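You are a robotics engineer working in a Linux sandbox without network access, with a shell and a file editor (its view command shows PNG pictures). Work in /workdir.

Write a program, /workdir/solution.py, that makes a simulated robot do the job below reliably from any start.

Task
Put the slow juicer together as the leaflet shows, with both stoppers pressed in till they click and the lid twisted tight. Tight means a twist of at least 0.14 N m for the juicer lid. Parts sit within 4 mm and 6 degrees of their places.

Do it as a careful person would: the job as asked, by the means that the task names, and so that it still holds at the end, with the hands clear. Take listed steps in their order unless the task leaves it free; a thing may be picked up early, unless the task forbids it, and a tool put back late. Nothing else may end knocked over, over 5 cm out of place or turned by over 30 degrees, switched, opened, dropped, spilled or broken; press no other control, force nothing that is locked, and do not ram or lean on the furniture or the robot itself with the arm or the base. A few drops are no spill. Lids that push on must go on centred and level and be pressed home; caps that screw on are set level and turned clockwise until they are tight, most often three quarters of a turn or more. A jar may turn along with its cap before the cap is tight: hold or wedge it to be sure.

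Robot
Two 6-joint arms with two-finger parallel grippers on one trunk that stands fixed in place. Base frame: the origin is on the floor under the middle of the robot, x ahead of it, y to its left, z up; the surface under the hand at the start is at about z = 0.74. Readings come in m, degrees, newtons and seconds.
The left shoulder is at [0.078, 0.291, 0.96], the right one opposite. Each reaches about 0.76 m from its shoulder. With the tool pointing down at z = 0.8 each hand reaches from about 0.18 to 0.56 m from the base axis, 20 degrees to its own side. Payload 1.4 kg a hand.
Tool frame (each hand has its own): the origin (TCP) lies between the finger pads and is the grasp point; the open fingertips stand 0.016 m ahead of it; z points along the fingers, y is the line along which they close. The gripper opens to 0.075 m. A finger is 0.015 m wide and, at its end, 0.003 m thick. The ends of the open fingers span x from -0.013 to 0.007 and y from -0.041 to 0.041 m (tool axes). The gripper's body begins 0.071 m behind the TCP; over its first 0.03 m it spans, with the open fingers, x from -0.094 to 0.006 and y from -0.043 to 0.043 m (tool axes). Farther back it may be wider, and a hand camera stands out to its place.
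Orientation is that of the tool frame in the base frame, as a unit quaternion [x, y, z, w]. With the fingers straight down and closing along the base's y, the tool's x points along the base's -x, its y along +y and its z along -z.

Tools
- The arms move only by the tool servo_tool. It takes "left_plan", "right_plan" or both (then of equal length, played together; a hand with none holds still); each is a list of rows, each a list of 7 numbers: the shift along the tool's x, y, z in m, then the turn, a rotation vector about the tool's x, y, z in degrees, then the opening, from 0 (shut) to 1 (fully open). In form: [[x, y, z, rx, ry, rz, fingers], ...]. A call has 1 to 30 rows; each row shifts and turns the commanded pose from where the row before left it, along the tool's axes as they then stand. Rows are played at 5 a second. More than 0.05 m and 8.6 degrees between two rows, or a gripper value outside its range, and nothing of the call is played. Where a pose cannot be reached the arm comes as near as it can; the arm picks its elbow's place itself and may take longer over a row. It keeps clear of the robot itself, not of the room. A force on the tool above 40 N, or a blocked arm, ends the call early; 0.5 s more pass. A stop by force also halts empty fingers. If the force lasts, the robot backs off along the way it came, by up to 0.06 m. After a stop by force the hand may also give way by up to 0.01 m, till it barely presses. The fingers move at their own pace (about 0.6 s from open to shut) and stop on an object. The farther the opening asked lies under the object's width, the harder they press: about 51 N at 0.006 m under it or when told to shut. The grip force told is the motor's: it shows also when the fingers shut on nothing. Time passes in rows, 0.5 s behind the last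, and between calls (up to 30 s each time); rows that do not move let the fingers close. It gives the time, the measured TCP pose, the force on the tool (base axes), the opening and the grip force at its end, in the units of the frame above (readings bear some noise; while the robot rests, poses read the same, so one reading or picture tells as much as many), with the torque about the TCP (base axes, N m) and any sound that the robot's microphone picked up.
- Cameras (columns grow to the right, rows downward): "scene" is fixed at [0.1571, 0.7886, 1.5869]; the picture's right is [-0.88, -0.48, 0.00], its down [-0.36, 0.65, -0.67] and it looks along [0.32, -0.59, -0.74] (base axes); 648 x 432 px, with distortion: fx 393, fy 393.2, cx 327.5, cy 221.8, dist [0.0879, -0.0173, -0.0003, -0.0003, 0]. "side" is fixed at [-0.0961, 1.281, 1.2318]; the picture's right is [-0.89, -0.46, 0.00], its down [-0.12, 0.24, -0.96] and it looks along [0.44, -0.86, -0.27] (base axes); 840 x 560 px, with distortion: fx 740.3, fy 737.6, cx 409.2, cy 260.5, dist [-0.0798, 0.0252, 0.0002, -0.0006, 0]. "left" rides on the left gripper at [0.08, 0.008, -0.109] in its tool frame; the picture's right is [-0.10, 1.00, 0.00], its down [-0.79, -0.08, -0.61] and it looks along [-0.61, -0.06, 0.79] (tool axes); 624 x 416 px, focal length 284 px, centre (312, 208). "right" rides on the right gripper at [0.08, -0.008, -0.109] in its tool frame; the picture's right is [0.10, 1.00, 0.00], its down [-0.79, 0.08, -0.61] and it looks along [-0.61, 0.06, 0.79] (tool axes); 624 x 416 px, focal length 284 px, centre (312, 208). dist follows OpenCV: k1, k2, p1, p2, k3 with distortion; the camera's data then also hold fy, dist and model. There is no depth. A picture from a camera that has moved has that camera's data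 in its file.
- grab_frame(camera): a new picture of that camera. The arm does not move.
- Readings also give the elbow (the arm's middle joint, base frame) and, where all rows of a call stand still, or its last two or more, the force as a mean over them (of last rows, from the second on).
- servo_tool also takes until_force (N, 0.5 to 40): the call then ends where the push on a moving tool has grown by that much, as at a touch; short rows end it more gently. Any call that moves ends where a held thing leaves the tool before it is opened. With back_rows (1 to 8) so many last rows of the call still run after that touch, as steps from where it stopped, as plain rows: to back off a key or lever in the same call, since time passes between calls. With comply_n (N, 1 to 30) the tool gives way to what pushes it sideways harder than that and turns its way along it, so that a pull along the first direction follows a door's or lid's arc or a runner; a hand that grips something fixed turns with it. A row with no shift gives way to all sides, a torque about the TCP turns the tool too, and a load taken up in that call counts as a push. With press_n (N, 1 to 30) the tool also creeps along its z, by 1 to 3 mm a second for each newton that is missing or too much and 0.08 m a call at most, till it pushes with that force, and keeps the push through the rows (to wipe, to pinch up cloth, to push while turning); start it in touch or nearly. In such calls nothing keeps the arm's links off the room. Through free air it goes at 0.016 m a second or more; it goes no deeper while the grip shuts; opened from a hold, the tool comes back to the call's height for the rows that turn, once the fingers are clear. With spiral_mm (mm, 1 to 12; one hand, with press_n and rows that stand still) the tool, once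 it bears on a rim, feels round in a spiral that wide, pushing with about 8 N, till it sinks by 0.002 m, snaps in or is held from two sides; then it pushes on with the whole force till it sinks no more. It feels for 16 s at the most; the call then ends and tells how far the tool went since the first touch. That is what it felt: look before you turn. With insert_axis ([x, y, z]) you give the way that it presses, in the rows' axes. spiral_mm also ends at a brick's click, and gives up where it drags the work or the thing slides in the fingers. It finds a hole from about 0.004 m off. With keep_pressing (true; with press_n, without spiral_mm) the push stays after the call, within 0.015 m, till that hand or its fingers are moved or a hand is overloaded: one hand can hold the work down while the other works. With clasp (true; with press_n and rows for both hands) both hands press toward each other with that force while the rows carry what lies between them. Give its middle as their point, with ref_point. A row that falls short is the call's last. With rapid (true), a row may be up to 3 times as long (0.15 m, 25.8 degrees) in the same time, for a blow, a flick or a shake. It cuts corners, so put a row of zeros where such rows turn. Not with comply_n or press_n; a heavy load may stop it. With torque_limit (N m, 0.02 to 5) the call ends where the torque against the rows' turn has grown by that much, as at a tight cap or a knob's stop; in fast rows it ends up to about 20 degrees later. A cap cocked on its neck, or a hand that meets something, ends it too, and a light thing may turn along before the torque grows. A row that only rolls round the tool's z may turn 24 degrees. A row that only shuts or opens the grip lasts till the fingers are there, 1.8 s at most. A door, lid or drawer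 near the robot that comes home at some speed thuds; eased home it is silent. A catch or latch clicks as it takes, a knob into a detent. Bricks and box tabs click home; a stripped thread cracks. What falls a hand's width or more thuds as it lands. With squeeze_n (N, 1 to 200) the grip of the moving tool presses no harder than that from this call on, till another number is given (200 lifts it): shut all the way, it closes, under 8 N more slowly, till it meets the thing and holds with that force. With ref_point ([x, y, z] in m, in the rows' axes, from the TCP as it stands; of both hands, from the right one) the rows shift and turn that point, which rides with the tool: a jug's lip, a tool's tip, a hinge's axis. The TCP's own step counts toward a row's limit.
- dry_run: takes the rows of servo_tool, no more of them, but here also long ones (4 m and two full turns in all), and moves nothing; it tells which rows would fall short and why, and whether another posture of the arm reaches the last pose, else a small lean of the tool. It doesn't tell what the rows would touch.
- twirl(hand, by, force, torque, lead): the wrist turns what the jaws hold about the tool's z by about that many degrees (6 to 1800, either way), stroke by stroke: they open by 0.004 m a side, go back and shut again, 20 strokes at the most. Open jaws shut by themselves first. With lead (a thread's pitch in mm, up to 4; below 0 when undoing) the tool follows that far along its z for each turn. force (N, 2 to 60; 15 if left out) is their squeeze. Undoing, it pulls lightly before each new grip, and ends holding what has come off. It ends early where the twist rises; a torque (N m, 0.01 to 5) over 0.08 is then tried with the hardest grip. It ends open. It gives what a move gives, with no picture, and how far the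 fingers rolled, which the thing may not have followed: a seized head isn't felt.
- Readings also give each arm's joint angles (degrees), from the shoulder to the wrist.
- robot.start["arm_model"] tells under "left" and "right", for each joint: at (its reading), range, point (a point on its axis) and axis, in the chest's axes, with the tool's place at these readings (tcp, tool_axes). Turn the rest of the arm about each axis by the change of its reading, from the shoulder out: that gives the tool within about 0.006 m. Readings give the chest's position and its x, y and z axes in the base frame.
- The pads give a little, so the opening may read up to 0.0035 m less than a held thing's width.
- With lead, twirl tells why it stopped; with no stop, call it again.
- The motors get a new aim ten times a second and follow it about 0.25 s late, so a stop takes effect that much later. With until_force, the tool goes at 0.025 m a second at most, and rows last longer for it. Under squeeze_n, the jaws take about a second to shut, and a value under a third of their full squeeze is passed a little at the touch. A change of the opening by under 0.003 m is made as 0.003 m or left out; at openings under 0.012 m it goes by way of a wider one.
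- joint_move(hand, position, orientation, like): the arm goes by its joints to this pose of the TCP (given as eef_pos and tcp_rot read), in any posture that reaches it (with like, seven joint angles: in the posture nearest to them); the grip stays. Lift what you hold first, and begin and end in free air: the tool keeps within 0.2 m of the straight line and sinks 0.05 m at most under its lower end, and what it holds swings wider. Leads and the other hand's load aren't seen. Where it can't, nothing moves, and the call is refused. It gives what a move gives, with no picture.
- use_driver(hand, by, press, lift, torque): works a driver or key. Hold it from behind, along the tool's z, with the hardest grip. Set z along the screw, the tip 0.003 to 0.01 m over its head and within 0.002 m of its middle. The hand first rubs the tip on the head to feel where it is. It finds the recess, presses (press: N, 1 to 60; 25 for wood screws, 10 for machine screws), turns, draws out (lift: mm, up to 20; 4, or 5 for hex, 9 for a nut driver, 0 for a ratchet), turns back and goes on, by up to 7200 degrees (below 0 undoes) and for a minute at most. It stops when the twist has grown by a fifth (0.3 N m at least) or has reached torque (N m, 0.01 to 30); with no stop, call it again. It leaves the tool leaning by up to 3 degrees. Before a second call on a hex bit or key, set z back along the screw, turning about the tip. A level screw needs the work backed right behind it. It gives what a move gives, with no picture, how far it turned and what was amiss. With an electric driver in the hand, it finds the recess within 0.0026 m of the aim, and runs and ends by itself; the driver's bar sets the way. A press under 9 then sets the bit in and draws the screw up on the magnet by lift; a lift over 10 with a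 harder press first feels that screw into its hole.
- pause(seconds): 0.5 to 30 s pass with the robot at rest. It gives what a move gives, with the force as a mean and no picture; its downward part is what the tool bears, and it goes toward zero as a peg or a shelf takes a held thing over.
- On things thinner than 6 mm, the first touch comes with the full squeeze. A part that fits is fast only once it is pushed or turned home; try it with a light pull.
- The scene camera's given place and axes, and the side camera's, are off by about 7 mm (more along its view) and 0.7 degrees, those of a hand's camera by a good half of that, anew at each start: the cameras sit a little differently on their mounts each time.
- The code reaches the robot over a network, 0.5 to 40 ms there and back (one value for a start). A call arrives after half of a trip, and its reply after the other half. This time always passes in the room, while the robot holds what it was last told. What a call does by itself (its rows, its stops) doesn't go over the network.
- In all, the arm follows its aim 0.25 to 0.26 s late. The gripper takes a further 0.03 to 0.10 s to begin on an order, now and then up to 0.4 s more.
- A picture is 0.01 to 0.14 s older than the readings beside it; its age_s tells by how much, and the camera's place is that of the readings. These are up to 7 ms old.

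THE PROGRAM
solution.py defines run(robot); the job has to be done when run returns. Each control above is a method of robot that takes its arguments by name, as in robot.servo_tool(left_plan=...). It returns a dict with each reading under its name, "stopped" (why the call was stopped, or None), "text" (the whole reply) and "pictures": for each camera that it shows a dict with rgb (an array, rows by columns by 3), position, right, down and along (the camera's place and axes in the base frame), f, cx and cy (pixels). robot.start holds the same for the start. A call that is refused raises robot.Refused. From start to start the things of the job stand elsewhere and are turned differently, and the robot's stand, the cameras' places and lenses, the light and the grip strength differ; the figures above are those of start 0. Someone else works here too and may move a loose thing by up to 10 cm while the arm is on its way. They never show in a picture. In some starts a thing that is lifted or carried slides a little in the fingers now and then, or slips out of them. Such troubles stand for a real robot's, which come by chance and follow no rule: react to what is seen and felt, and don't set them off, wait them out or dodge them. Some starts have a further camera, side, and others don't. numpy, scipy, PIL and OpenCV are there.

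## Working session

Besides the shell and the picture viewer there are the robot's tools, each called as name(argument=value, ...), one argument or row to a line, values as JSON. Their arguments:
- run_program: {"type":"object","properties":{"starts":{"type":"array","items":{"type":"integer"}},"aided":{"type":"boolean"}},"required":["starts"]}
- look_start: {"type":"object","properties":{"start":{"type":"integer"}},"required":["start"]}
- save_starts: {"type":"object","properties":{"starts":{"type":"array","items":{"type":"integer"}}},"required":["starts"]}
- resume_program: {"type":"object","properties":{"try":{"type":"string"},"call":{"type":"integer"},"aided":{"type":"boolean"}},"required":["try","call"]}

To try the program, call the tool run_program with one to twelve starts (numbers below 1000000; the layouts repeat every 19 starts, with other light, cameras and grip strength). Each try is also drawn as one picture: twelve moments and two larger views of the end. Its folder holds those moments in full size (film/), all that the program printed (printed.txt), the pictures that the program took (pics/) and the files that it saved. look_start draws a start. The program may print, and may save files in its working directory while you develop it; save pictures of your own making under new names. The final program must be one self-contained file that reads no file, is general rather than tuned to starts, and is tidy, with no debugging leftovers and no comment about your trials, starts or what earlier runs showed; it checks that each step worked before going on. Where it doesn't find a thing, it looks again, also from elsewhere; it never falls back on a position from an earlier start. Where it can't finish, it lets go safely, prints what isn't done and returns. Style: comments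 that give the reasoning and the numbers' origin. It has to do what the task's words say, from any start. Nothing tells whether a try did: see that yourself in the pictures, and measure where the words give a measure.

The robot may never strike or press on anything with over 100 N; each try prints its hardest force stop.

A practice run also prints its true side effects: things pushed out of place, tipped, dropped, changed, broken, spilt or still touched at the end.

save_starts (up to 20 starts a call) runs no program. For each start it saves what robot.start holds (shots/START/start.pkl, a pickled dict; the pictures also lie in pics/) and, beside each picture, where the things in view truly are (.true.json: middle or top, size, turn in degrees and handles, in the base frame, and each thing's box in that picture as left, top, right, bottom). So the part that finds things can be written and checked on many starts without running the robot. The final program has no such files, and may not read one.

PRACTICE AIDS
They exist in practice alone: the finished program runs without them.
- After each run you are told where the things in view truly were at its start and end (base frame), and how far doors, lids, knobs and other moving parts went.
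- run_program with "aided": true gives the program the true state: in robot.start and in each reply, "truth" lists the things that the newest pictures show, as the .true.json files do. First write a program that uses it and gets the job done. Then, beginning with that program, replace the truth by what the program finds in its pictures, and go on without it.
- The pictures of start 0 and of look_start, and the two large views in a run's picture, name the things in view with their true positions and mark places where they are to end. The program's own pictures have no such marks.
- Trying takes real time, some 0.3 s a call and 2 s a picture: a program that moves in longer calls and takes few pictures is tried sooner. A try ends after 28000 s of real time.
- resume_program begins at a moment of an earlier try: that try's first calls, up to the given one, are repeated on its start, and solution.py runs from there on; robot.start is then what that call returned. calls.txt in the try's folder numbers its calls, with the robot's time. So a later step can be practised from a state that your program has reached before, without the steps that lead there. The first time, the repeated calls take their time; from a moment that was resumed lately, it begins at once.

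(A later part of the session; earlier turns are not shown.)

View /workdir/tmp/a.png

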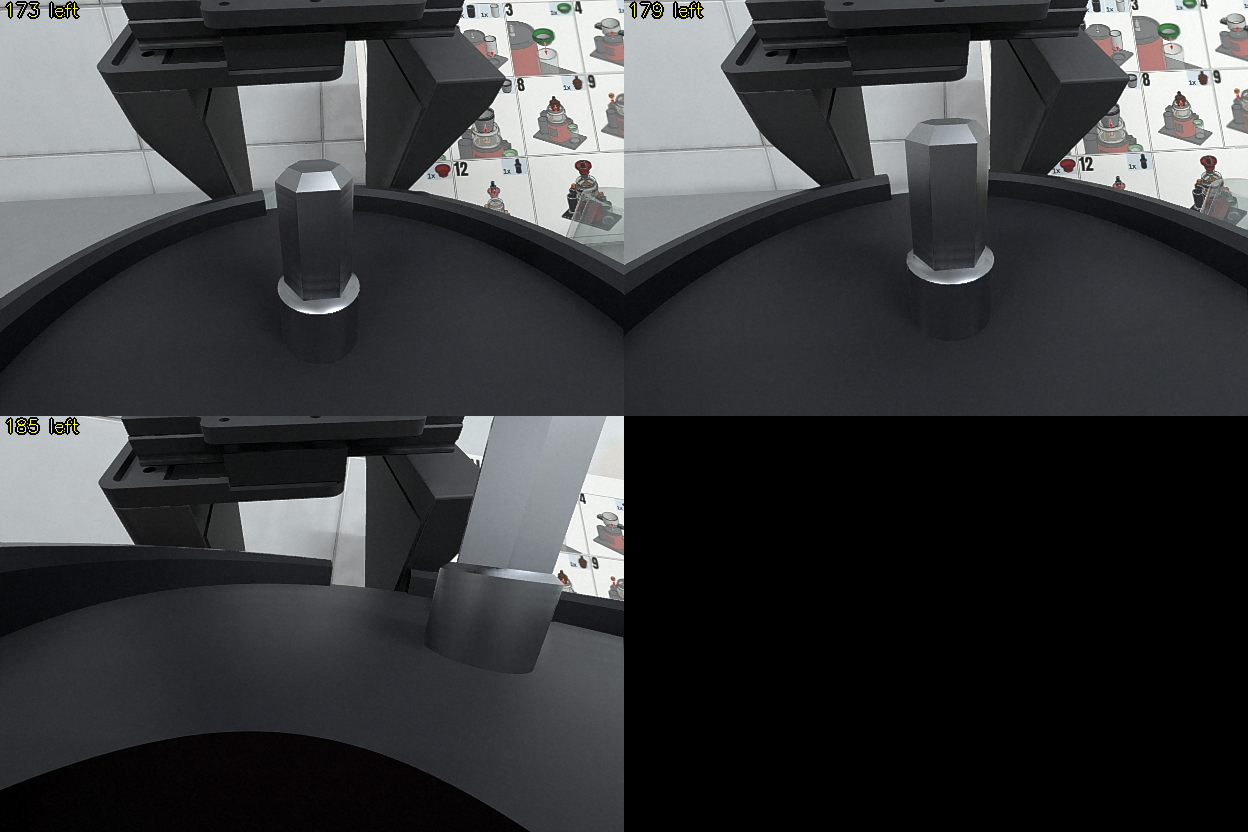

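```bash
cd /workdir; wc -l src/*.py; cat src/a_math.py src/b_shapes.py
```

```text
   112 src/a_math.py
   259 src/b_shapes.py
   156 src/c_arm.py
   217 src/d_vision.py
   178 src/e_world.py
   136 src/e_xfind.py
   213 src/f_hand.py
   187 src/g_plan.py
   139 src/h_look.py
   234 src/i_job.py
   113 src/j_base.py
    90 src/k_run.py
  2034 total
"""Puts the slow juicer together in the leaflet's order."""
from collections import namedtuple
from contextlib import suppress
from functools import cached_property, lru_cache
from itertools import chain

import cv2
import numpy as np
from numpy.linalg import inv, norm
from scipy.sparse.csgraph import dijkstra
from scipy.spatial import cKDTree
from scipy.spatial.distance import cdist
from scipy.spatial.transform import Rotation

MM = 0.001
DEG = np.pi / 180
TABLE = 0.74  # height of the table top, from the task
X, Y, Z = 0, 1, 2


class Trouble(Exception):
    """A step didn't come out as it should."""


class Lost(Trouble):
    """A part isn't where it is thought to be."""


class Dropped(Lost):
    """A part has left the fingers."""


class NoWay(Trouble):
    """An arm can't get somewhere; it hasn't moved."""


# ---------------------------------------------------------------------------
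# Poses are 4 x 4 matrices. All helpers also take stacks of them.
# ---------------------------------------------------------------------------

def shift(x=0.0, y=0.0, z=0.0):
    offset = np.stack(np.broadcast_arrays(x, y, z), -1)
    pose = np.zeros(offset.shape[:-1] + (4, 4)) + np.eye(4)
    pose[..., :3, 3] = offset
    return pose


def turn(axis, angle):
    pose = np.zeros(np.shape(angle) + (4, 4)) + np.eye(4)
    i, j = (axis + 1) % 3, (axis + 2) % 3
    pose[..., i, i] = pose[..., j, j] = np.cos(angle)
    pose[..., j, i], pose[..., i, j] = np.sin(angle), -np.sin(angle)
    return pose


def frame(axes, origin):
    pose = shift(*origin)
    pose[:3, :3] = Rotation.from_matrix(axes).as_matrix()
    return pose


def nudge(step):
    """The pose for six numbers: a shift and a rotation vector."""
    pose = shift(*np.moveaxis(step[..., :3], -1, 0))
    pose[..., :3, :3] = Rotation.from_rotvec(np.array(step[..., 3:])).as_matrix()
    return pose


def step_between(a, b):
    """The six numbers that lead from pose a to pose b, in a's axes."""
    pose = inv(a) @ b
    return np.concatenate([pose[..., :3, 3], Rotation.from_matrix(pose[..., :3, :3]).as_rotvec()], -1)


def between(a, b, shares):
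    return a @ nudge(np.multiply.outer(shares, step_between(a, b)))


def apply(pose, points):
    moved = np.asarray(points) @ np.swapaxes(pose[..., :3, :3], -1, -2)
    return moved + (pose[..., :3, 3] if np.ndim(points) == 1 else pose[..., None, :3, 3])


def unit(v):
    return v / np.maximum(norm(v, axis=-1, keepdims=True), 1e-12)


def wrap(angle, period=2 * np.pi):
    return (angle + period / 2) % period - period / 2


def yaw_of(pose):
    return np.arctan2(pose[1, 0] - pose[0, 1], pose[0, 0] + pose[1, 1])


def lean_of(pose):
    return np.arccos(np.clip(pose[2, 2], -1, 1))


def footprint(points):
    return cv2.convexHull(np.float32(points[:, :2]))


def spread(across, up, lean, yaw):
    """Standard deviations of a pose, given in mm and degrees."""
    return np.array([across * MM, across * MM, up * MM, lean * DEG, lean * DEG, yaw * DEG])


def tool_at(x, y, z, heading, tilt):
    """A tool pose with the fingers closing level, tilted from straight down toward the heading."""
    return shift(x, y, z) @ turn(Z, heading) @ turn(Y, np.pi - tilt)


# ---------------------------------------------------------------------------
# Shapes. They serve to predict edges in a picture and to keep clear of things.
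# ---------------------------------------------------------------------------

# Brightness and two colour differences, so that a coloured edge stands out from a shadow's.
OPPONENT = np.array([[1 / 3, 1 / 3, 1 / 3], [0.7, -0.7, 0], [0.35, 0.35, -0.7]])
# The paints as the cameras show them (red, green, blue) where the table reads 0.5.
GREY, BLACK, RED, ORANGE, GREEN, WHITE, BROWN, MESH, STEEL, CLEAR = range(10)
PAINT = np.array([(.5, .5, .5), (.2, .2, .2), (.58, .14, .14), (.85, .5, .14), (.22, .55, .24),
                  (.82, .82, .79), (.42, .25, .14), (.42, .43, .45), (.4, .4, .4), (.5, .53, .52)]) @ OPPONENT.T


class Shape:
    """Turned surfaces and boxes, given in mm from the middle of the thing's foot."""
    CELL = 0.5 * MM
    FAR = 0.1  # distances are worked out up to this far

    def __init__(self, lean=0, yaws=(0,), margin=0):
        self.cones, self.boxes, self.notches, self.fields = [], [], [], {}
        self.radius = self.height = 0.0
        self.stance = turn(X, -lean * DEG)  # how it stands on the table
        self.yaws = np.array(yaws) * DEG  # the turns at which it looks different
        self.margin = margin * MM  # how much farther the arms, but for their cameras, keep off it

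    def lathe(self, paint, *profile, x=0, sharp=True):
        """Turns a line of (radius, height) points about an upright axis. Only sharp ones give edges."""
        points = np.array(profile) * MM
        self.cones += [(x * MM, *a, *b, paint, sharp) for a, b in zip(points, points[1:])]
        self.radius = max(self.radius, abs(x) * MM + points[:, 0].max())
        self.height = max(self.height, points[:, 1].max())
        return self

    def box(self, paint, *spans):
        corners = np.sort(np.transpose(spans), 0) * MM
        self.boxes.append((corners, paint))
        self.radius = max(self.radius, norm(abs(corners[:, :2]).max(0)))
        self.height = max(self.height, corners[1, 2])
        return self

    def notch(self, *spans):
        self.notches.append(np.sort(np.transpose(spans), 0) * MM)
        return self

    def in_notch(self, points):
        inside = np.zeros(len(points), bool)
        for low, high in self.notches:
            inside |= np.all((points > low) & (points < high), -1)
        return inside

    def ball(self):
        return np.array([0, 0, self.height / 2]), np.hypot(self.radius, self.height / 2)

    @cached_property
    def skin(self):
        """Points about a centimetre apart on all turned surfaces and box edges."""
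        points = [self.outline(np.array([1.0, 0, 0]), 0.01)[0]]
        for x, r0, z0, r1, z1, _, _ in self.cones:
            for r, z in np.linspace((r0, z0), (r1, z1), int(abs(z1 - z0) / 0.015) + 2)[1:-1]:
                angle = np.arange(0, 2 * np.pi, 0.012 / r)
                points.append(np.c_[x + r * np.cos(angle), r * np.sin(angle), np.full(len(angle), z)])
        return np.vstack(points)

    @cached_property
    def corners(self):
        bounds = np.array([self.skin.min(0) - self.margin, self.skin.max(0) + self.margin])
        return np.array([bounds[pick, range(3)] for pick in np.ndindex(2, 2, 2)])

    @cached_property
    def falls(self):
        """Its other ways to lie on the table: on each side of its outline that has its middle over it."""
        profile = np.array([cone[1:5] for cone in self.cones if cone[0] == 0]).reshape(-1, 2)
        hull, middle, poses = footprint(np.r_[profile, profile * [-1, 1]])[:, 0], self.skin.mean(0), []
        for a, b in zip(hull, np.roll(hull, -1, 0)):
            along = unit(b - a)
            if a[0] > 0 and b[1] > 0 and -3 * MM < (middle[1:] - a) @ along < norm(b - a) + 3 * MM:
                pose = turn(X, -np.arctan2(along[1], along[0]))
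                pose = shift(0, -apply(pose, middle)[Y], -apply(pose, (0, *a))[Z]) @ pose
                poses += [pose @ turn(Z, roll) for roll in (self.yaws[::2] if along[1] else [0])]
        return [pose for pose in poses if apply(pose, self.skin)[:, Z].min() > -2 * MM]

    def cast(self, eye, rays):
        """Depth, paint, upward share of the normal and face number of each ray's first opaque hit."""
        hits = np.tile([np.inf, GREY, 0, -1], (len(rays), 1))

        def take(depth, valid, paint, upward, face):
            i = np.flatnonzero(valid & (depth > 0) & (depth < hits[:, 0]))
            if self.notches:
                i = i[~self.in_notch(eye + rays[i] * depth[i, None])]
            for column, value in enumerate((depth, paint, upward, face)):
                hits[i, column] = value[i] if np.ndim(value) else value

        dx, dy, dz = rays.T
        with np.errstate(all="ignore"):
            for face, (x, r0, z0, r1, z1, paint, _) in enumerate(self.cones):
                ex, ey = eye[0] - x, eye[1]
                if paint == CLEAR:
                    continue
                if z0 == z1:
                    t = (z0 - eye[2]) / dz
                    r = np.hypot(ex + t * dx, ey + t * dy)
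                    take(t, (r - r0) * (r - r1) <= 0, paint, np.sign(eye[2] - z0), face)
                    continue
                slope = (r1 - r0) / (z1 - z0)
                r_eye, dr = r0 + slope * (eye[2] - z0), slope * dz
                a, b = dx * dx + dy * dy - dr * dr, ex * dx + ey * dy - r_eye * dr
                root = np.sqrt(b * b - a * (ex * ex + ey * ey - r_eye * r_eye))
                for sign in (-1, 1):
                    t = (sign * root - b) / a
                    z = eye[2] + t * dz
                    take(t, (z - z0) * (z - z1) <= 0, paint, sign * slope / np.hypot(1, slope), face)
            for k, (corners, paint) in enumerate(self.boxes):
                t = (corners[:, None] - eye) / rays
                enter, axis = t.min(0).max(1), t.min(0).argmax(1)
                take(enter, enter < t.max(0).min(1), paint, -np.sign(dz) * (axis == Z), 100 + 3 * k + axis)
        return hits

    def outline(self, eye, spacing):
        """Points, tangents and paints along all rims, box edges and the sides as seen from the eye."""
        pieces, rims = [], {}

        def line(a, b, paint):
            n = int(np.ceil(norm(b - a) / spacing))
            points = a + np.outer((np.arange(n) + 0.5) / n, b - a)
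            pieces.append(np.c_[points, np.tile([*unit(b - a), paint], (n, 1))])

        for x, r0, z0, r1, z1, paint, sharp in self.cones:
            if not sharp:
                continue
            rims.setdefault((x, r0, z0), paint)
            rims.setdefault((x, r1, z1), paint)
            if z0 != z1:
                cosine = (r0 + (r1 - r0) / (z1 - z0) * (eye[2] - z0)) / np.hypot(eye[0] - x, eye[1])
                for sign in (-1, 1) if abs(cosine) < 0.95 else ():
                    angle = np.arctan2(eye[1], eye[0] - x) + sign * np.arccos(cosine)
                    out = np.array([np.cos(angle), np.sin(angle), 0])
                    line([x, 0, z0] + r0 * out, [x, 0, z1] + r1 * out, paint)
        for (x, r, z), paint in rims.items():
            angle = np.linspace(0, 2 * np.pi, int(np.ceil(2 * np.pi * r / spacing)), endpoint=False)
            c, s, one = np.cos(angle), np.sin(angle), np.ones_like(angle)
            pieces.append(np.c_[x + r * c, r * s, z * one, -s, c, 0 * one, paint * one])
        for corners, paint in self.boxes:
            for pick in np.ndindex(2, 2, 2):
                for axis in np.flatnonzero(np.array(pick) == 0):
                    start = corners[pick, range(3)]
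                    line(start, np.where(np.arange(3) == axis, corners[1], start), paint)
        table = np.vstack(pieces)
        table = table[~self.in_notch(table[:, :3])]
        return table[:, :3], table[:, 3:6], table[:, 6].astype(int)

    def distance(self, points):
        """How far the points are from the surface; turned surfaces are looked up by radius and height."""
        if self.cones and not self.fields:
            size = ((np.array([self.height + 2 * self.FAR, self.radius + self.FAR])) / self.CELL).astype(int)
            for axis in {cone[0] for cone in self.cones}:
                drawing = np.ones(size, np.uint8)
                for _, *ends, _, _ in (cone for cone in self.cones if cone[0] == axis):
                    cells = np.round((np.reshape(ends, (2, 2)) + [0, self.FAR]) / self.CELL).astype(int)
                    cv2.line(drawing, *map(tuple, cells.tolist()), 0)
                drawing = cv2.morphologyEx(drawing, cv2.MORPH_OPEN, np.ones((9, 9)))  # fills the walls
                self.fields[axis] = cv2.distanceTransform(drawing, cv2.DIST_L2, 5) * self.CELL
        nearest = np.full(len(points), self.FAR + self.margin)
        for axis, field in self.fields.items():
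            row = np.clip((points[:, 2] + self.FAR) / self.CELL + 0.5, 0, field.shape[0] - 1)
            column = np.minimum(np.hypot(points[:, 0] - axis, points[:, 1]) / self.CELL + 0.5, field.shape[1] - 1)
            nearest = np.minimum(nearest, field[row.astype(int), column.astype(int)])
        for (low, high), _ in self.boxes:
            nearest = np.minimum(nearest, norm(points - np.clip(points, low, high), axis=1))
        return nearest


def make_shapes():
    """The parts' sizes, from fitting these very shapes to close pictures of them from all sides."""
    def cup(paint):
        return (Shape().lathe(paint, (25, 0), (28.35, 85), (25.3, 85))
                .lathe(paint, (25.3, 85), (22.5, 3), (0, 3), sharp=False))

    # On base and bowl, -x is the pulp side with the wide spout and +x the juice side.
    base = (Shape(yaws=range(0, 180, 10)).box(BLACK, (-134, 134), (-68.8, 68.8), (0, 9.9))
            .lathe(RED, (59.7, 9.9), (59.7, 116.2))
            .lathe(BLACK, (59.7, 116.2), (59.7, 131.9), (55.5, 131.9), (55.5, 125), (6.9, 125))
            .lathe(STEEL, (6.9, 125), (6.9, 135.2), (5.2, 135.2), (5.2, 157), (0, 157)))
    bowl = (Shape(yaws=range(0, 180, 10)).lathe(CLEAR, (54, 0), (54, 58), (51.2, 58))
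            .lathe(CLEAR, (51.2, 58), (51.2, 3), (9, 3), sharp=False))
    cage = (Shape(yaws=range(0, 180, 20)).lathe(WHITE, (49.3, 53), (49.3, 66), (45.3, 66), (45.3, 53), (49.3, 53))
            .lathe(WHITE, (49.4, 0), (49.4, 7.8), (44.3, 7.8), (44.3, 0)))
    for side, spout in ((-1, 16.7), (1, 11.6)):
        base.lathe(BLACK, (31.4, 9.9), (31.4, 15.9), (27.4, 15.9), (27.4, 9.9), x=98.6 * side)
        base.notch((40 * side, 70 * side), (-spout - 2.5, spout + 2.5), (125.3, 140))
        bowl.box(BLACK, (53 * side, 99.4 * side), (-spout, spout), (0, 18.9))
        bowl.lathe(BLACK, (11.9, 18.9), (11.9, 27.3), (8.1, 27.3), (8.1, 18.9), x=79.9 * side)
        cage.box(WHITE, (45.2 * side, 48.3 * side), (-3.9, 3.9), (7.8, 53))
        cage.box(ORANGE, (-3.9, 3.9), (45.2 * side, 48.3 * side), (7.8, 53))
    return {
        "base": base, "bowl": bowl, "cage": cage, "pulp cup": cup(BLACK), "juice cup": cup(CLEAR),
        "sieve": (Shape().lathe(MESH, (18.3, 0), (20.6, 13.8))
                  .lathe(GREEN, (20.6, 13.8), (28.8, 13.8), (28.8, 25), (25.2, 25), (20.5, 13.9))
                  .lathe(MESH, (20.5, 13.9), (17.3, 1), (0, 1), sharp=False)),
        "seal": Shape().lathe(ORANGE, (13.9, 0), (13.9, 7.6), (7.7, 7.6), (7.7, 0)),
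        "screen": (Shape().lathe(BLACK, (29.4, 0), (29.4, 5)).lathe(MESH, (29.4, 5), (42.9, 63.9))
                   .lathe(BLACK, (42.9, 63.9), (43, 78), (39.3, 78))
                   .lathe(BLACK, (39.3, 78), (39.3, 63.9), (27.4, 5), (16, 5), sharp=False)),
        "auger": (Shape().lathe(BROWN, (20.8, 0), (20.8, 5))
                  .lathe(BROWN, (20.8, 5), (29, 45), (27, 54), (8.8, 68), sharp=False)
                  .lathe(BROWN, (8.8, 68), (8.8, 86), (7, 88), (0, 88))),
        "stopper": Shape().lathe(ORANGE, (7, 0), (7, 6.3), (11.7, 6.3), (11.7, 18.3), (10.6, 20), (0, 20)),
        "lid": (Shape().lathe(BLACK, (58, 0), (58, 12.7), (54.1, 12.7), (54.1, 0))
                .lathe(CLEAR, (50.7, 12.7), (50.7, 39.7), (21.2, 57.8), (21.2, 105), (18, 105))),
        "hopper": (Shape().lathe(RED, (25, 0), (25, 15.4), (42.3, 33.3), (42.3, 44), (38.6, 44))
                   .lathe(RED, (38.6, 44), (38.6, 35), (19, 15.4), (19, 0), sharp=False)),
        "pusher": Shape().lathe(BLACK, (16.6, 0), (16.6, 52), (21.9, 52), (21.9, 55.5), (11.8, 55.5),
                                (11.8, 91.2), (8.9, 96), (0, 96)),
        # The leaflet leans back and faces the robot. Its black panel tells it from the walls.
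        "leaflet": (Shape(lean=30, yaws=range(-130, -49, 5)).box(WHITE, (-210, 210), (0, 4), (4, 306))
                    .box(BLACK, (87, 195), (-0.5, 0), (23, 80)).box(RED, (123, 159), (-1, 0), (34, 70))
                    .box(BLACK, (-5, 42), (-0.5, 0), (24, 62)).box(RED, (-176, -146), (-0.5, 0), (48, 70))),
        # The robot's own slab and mast, measured in the room cameras' pictures, from table height.
        # The arm's own guard halts it about 2 cm before them.
        "stand": (Shape(margin=20).box(BLACK, (-85, 155), (-435, 435), (58, 130))
                  .box(BLACK, (-85, -15), (-35, 35), (130, 900))),
    }


SHAPES = make_shapes()


# A way to hold a part, in mm: the width between the pads, the height of the fingertips' lowest point, the radius of
# the wall that is pinched (0: across the whole part) and how far the pads go past the part's middle.
Hold = namedtuple("Hold", "width lowest wall past", defaults=(0, 0))
# Of several holds the first is the surest; the later ones are for the end of the reach or for tight places.
CUP_HOLDS = [Hold(56.5, 63), Hold(3, 70, wall=26.8), Hold(56.5, 70, past=-4), Hold(3, 76.5, wall=26.8),
             Hold(56.5, 77, past=-3)]
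SIEVE_HOLDS = [Hold(57.6, 15), Hold(57.6, 15.5, past=-4)]
BOWL_HOLDS = [Hold(3, 39, wall=52.6), Hold(3, 44, wall=52.6, past=-4), Hold(3, 48, wall=52.6, past=-4)]
SEAL_HOLDS = [Hold(24.5, 1, past=1), Hold(24.5, 2.5, past=2)]
RING_HOLDS = [Hold(4, 11.5, wall=29.4)]  # the low rings on the base's tray
STOPPER_HOLDS = [Hold(23.4, 8.5), Hold(23.4, 10.5, past=4)]

# One step of the leaflet, in mm. The part ends on a support, at (x, z) in that one's axes. On its way down it has
# to be over everything at "over" and centred at "entry" above that seat; at "rest" it stops unless it is pushed or
# turned. Its turn on the seat counts up to "period" degrees. The squeeze is in N.
Step = namedtuple("Step", "support x z over entry rest period squeeze holds")
STEPS = {
    "pulp cup": Step("base", -98.6, 12, 4, 4, 0, 10, 20, CUP_HOLDS),
    "juice cup": Step("base", 98.6, 12, 4, 4, 0, 10, 20, CUP_HOLDS),
    "sieve": Step("juice cup", 0, 71.2, 14, 2, 0, 10, 20, SIEVE_HOLDS),
    "bowl": Step("base", 0, 125, 32, 32, 0, 360, 40, BOWL_HOLDS),
    "seal": Step("base", 0, 129, 55, 29, 23, 10, 3, SEAL_HOLDS),  # more squeeze would press it oval
    "cage": Step("bowl", 0, 4, 55, 55, 0, 180, 30, [Hold(4, 56.5, wall=47.3)]),
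    "screen": Step("bowl", 0, 4, 66, 29, 0, 10, 30, [Hold(3.7, 67.5, wall=41.1)]),
    "auger": Step("base", 0, 137, 70, 21, 15, 10, 40, [Hold(17.6, 71)]),
    "pulp stopper": Step("bowl", -79.9, 21.3, 6.3, 6.3, 2, 10, 40, STOPPER_HOLDS),
    "juice stopper": Step("bowl", 79.9, 21.3, 6.3, 6.3, 2, 10, 40, STOPPER_HOLDS),
    "lid": Step("bowl", 0, 50, 50, 20, 4, 10, 30, [Hold(42.4, 78)]),
    "hopper": Step("lid", 0, 90, 15, 15, 0, 10, 30, [Hold(3.7, 34.5, wall=40.4)]),
    "pusher": Step("hopper", 0, -34, 78, 49, 0, 10, 30, [Hold(23.6, 76)]),
}
TWISTED = ("auger", "lid")
STICKING = ("seal", "lid")  # half way home, these can't simply be lifted off again
```

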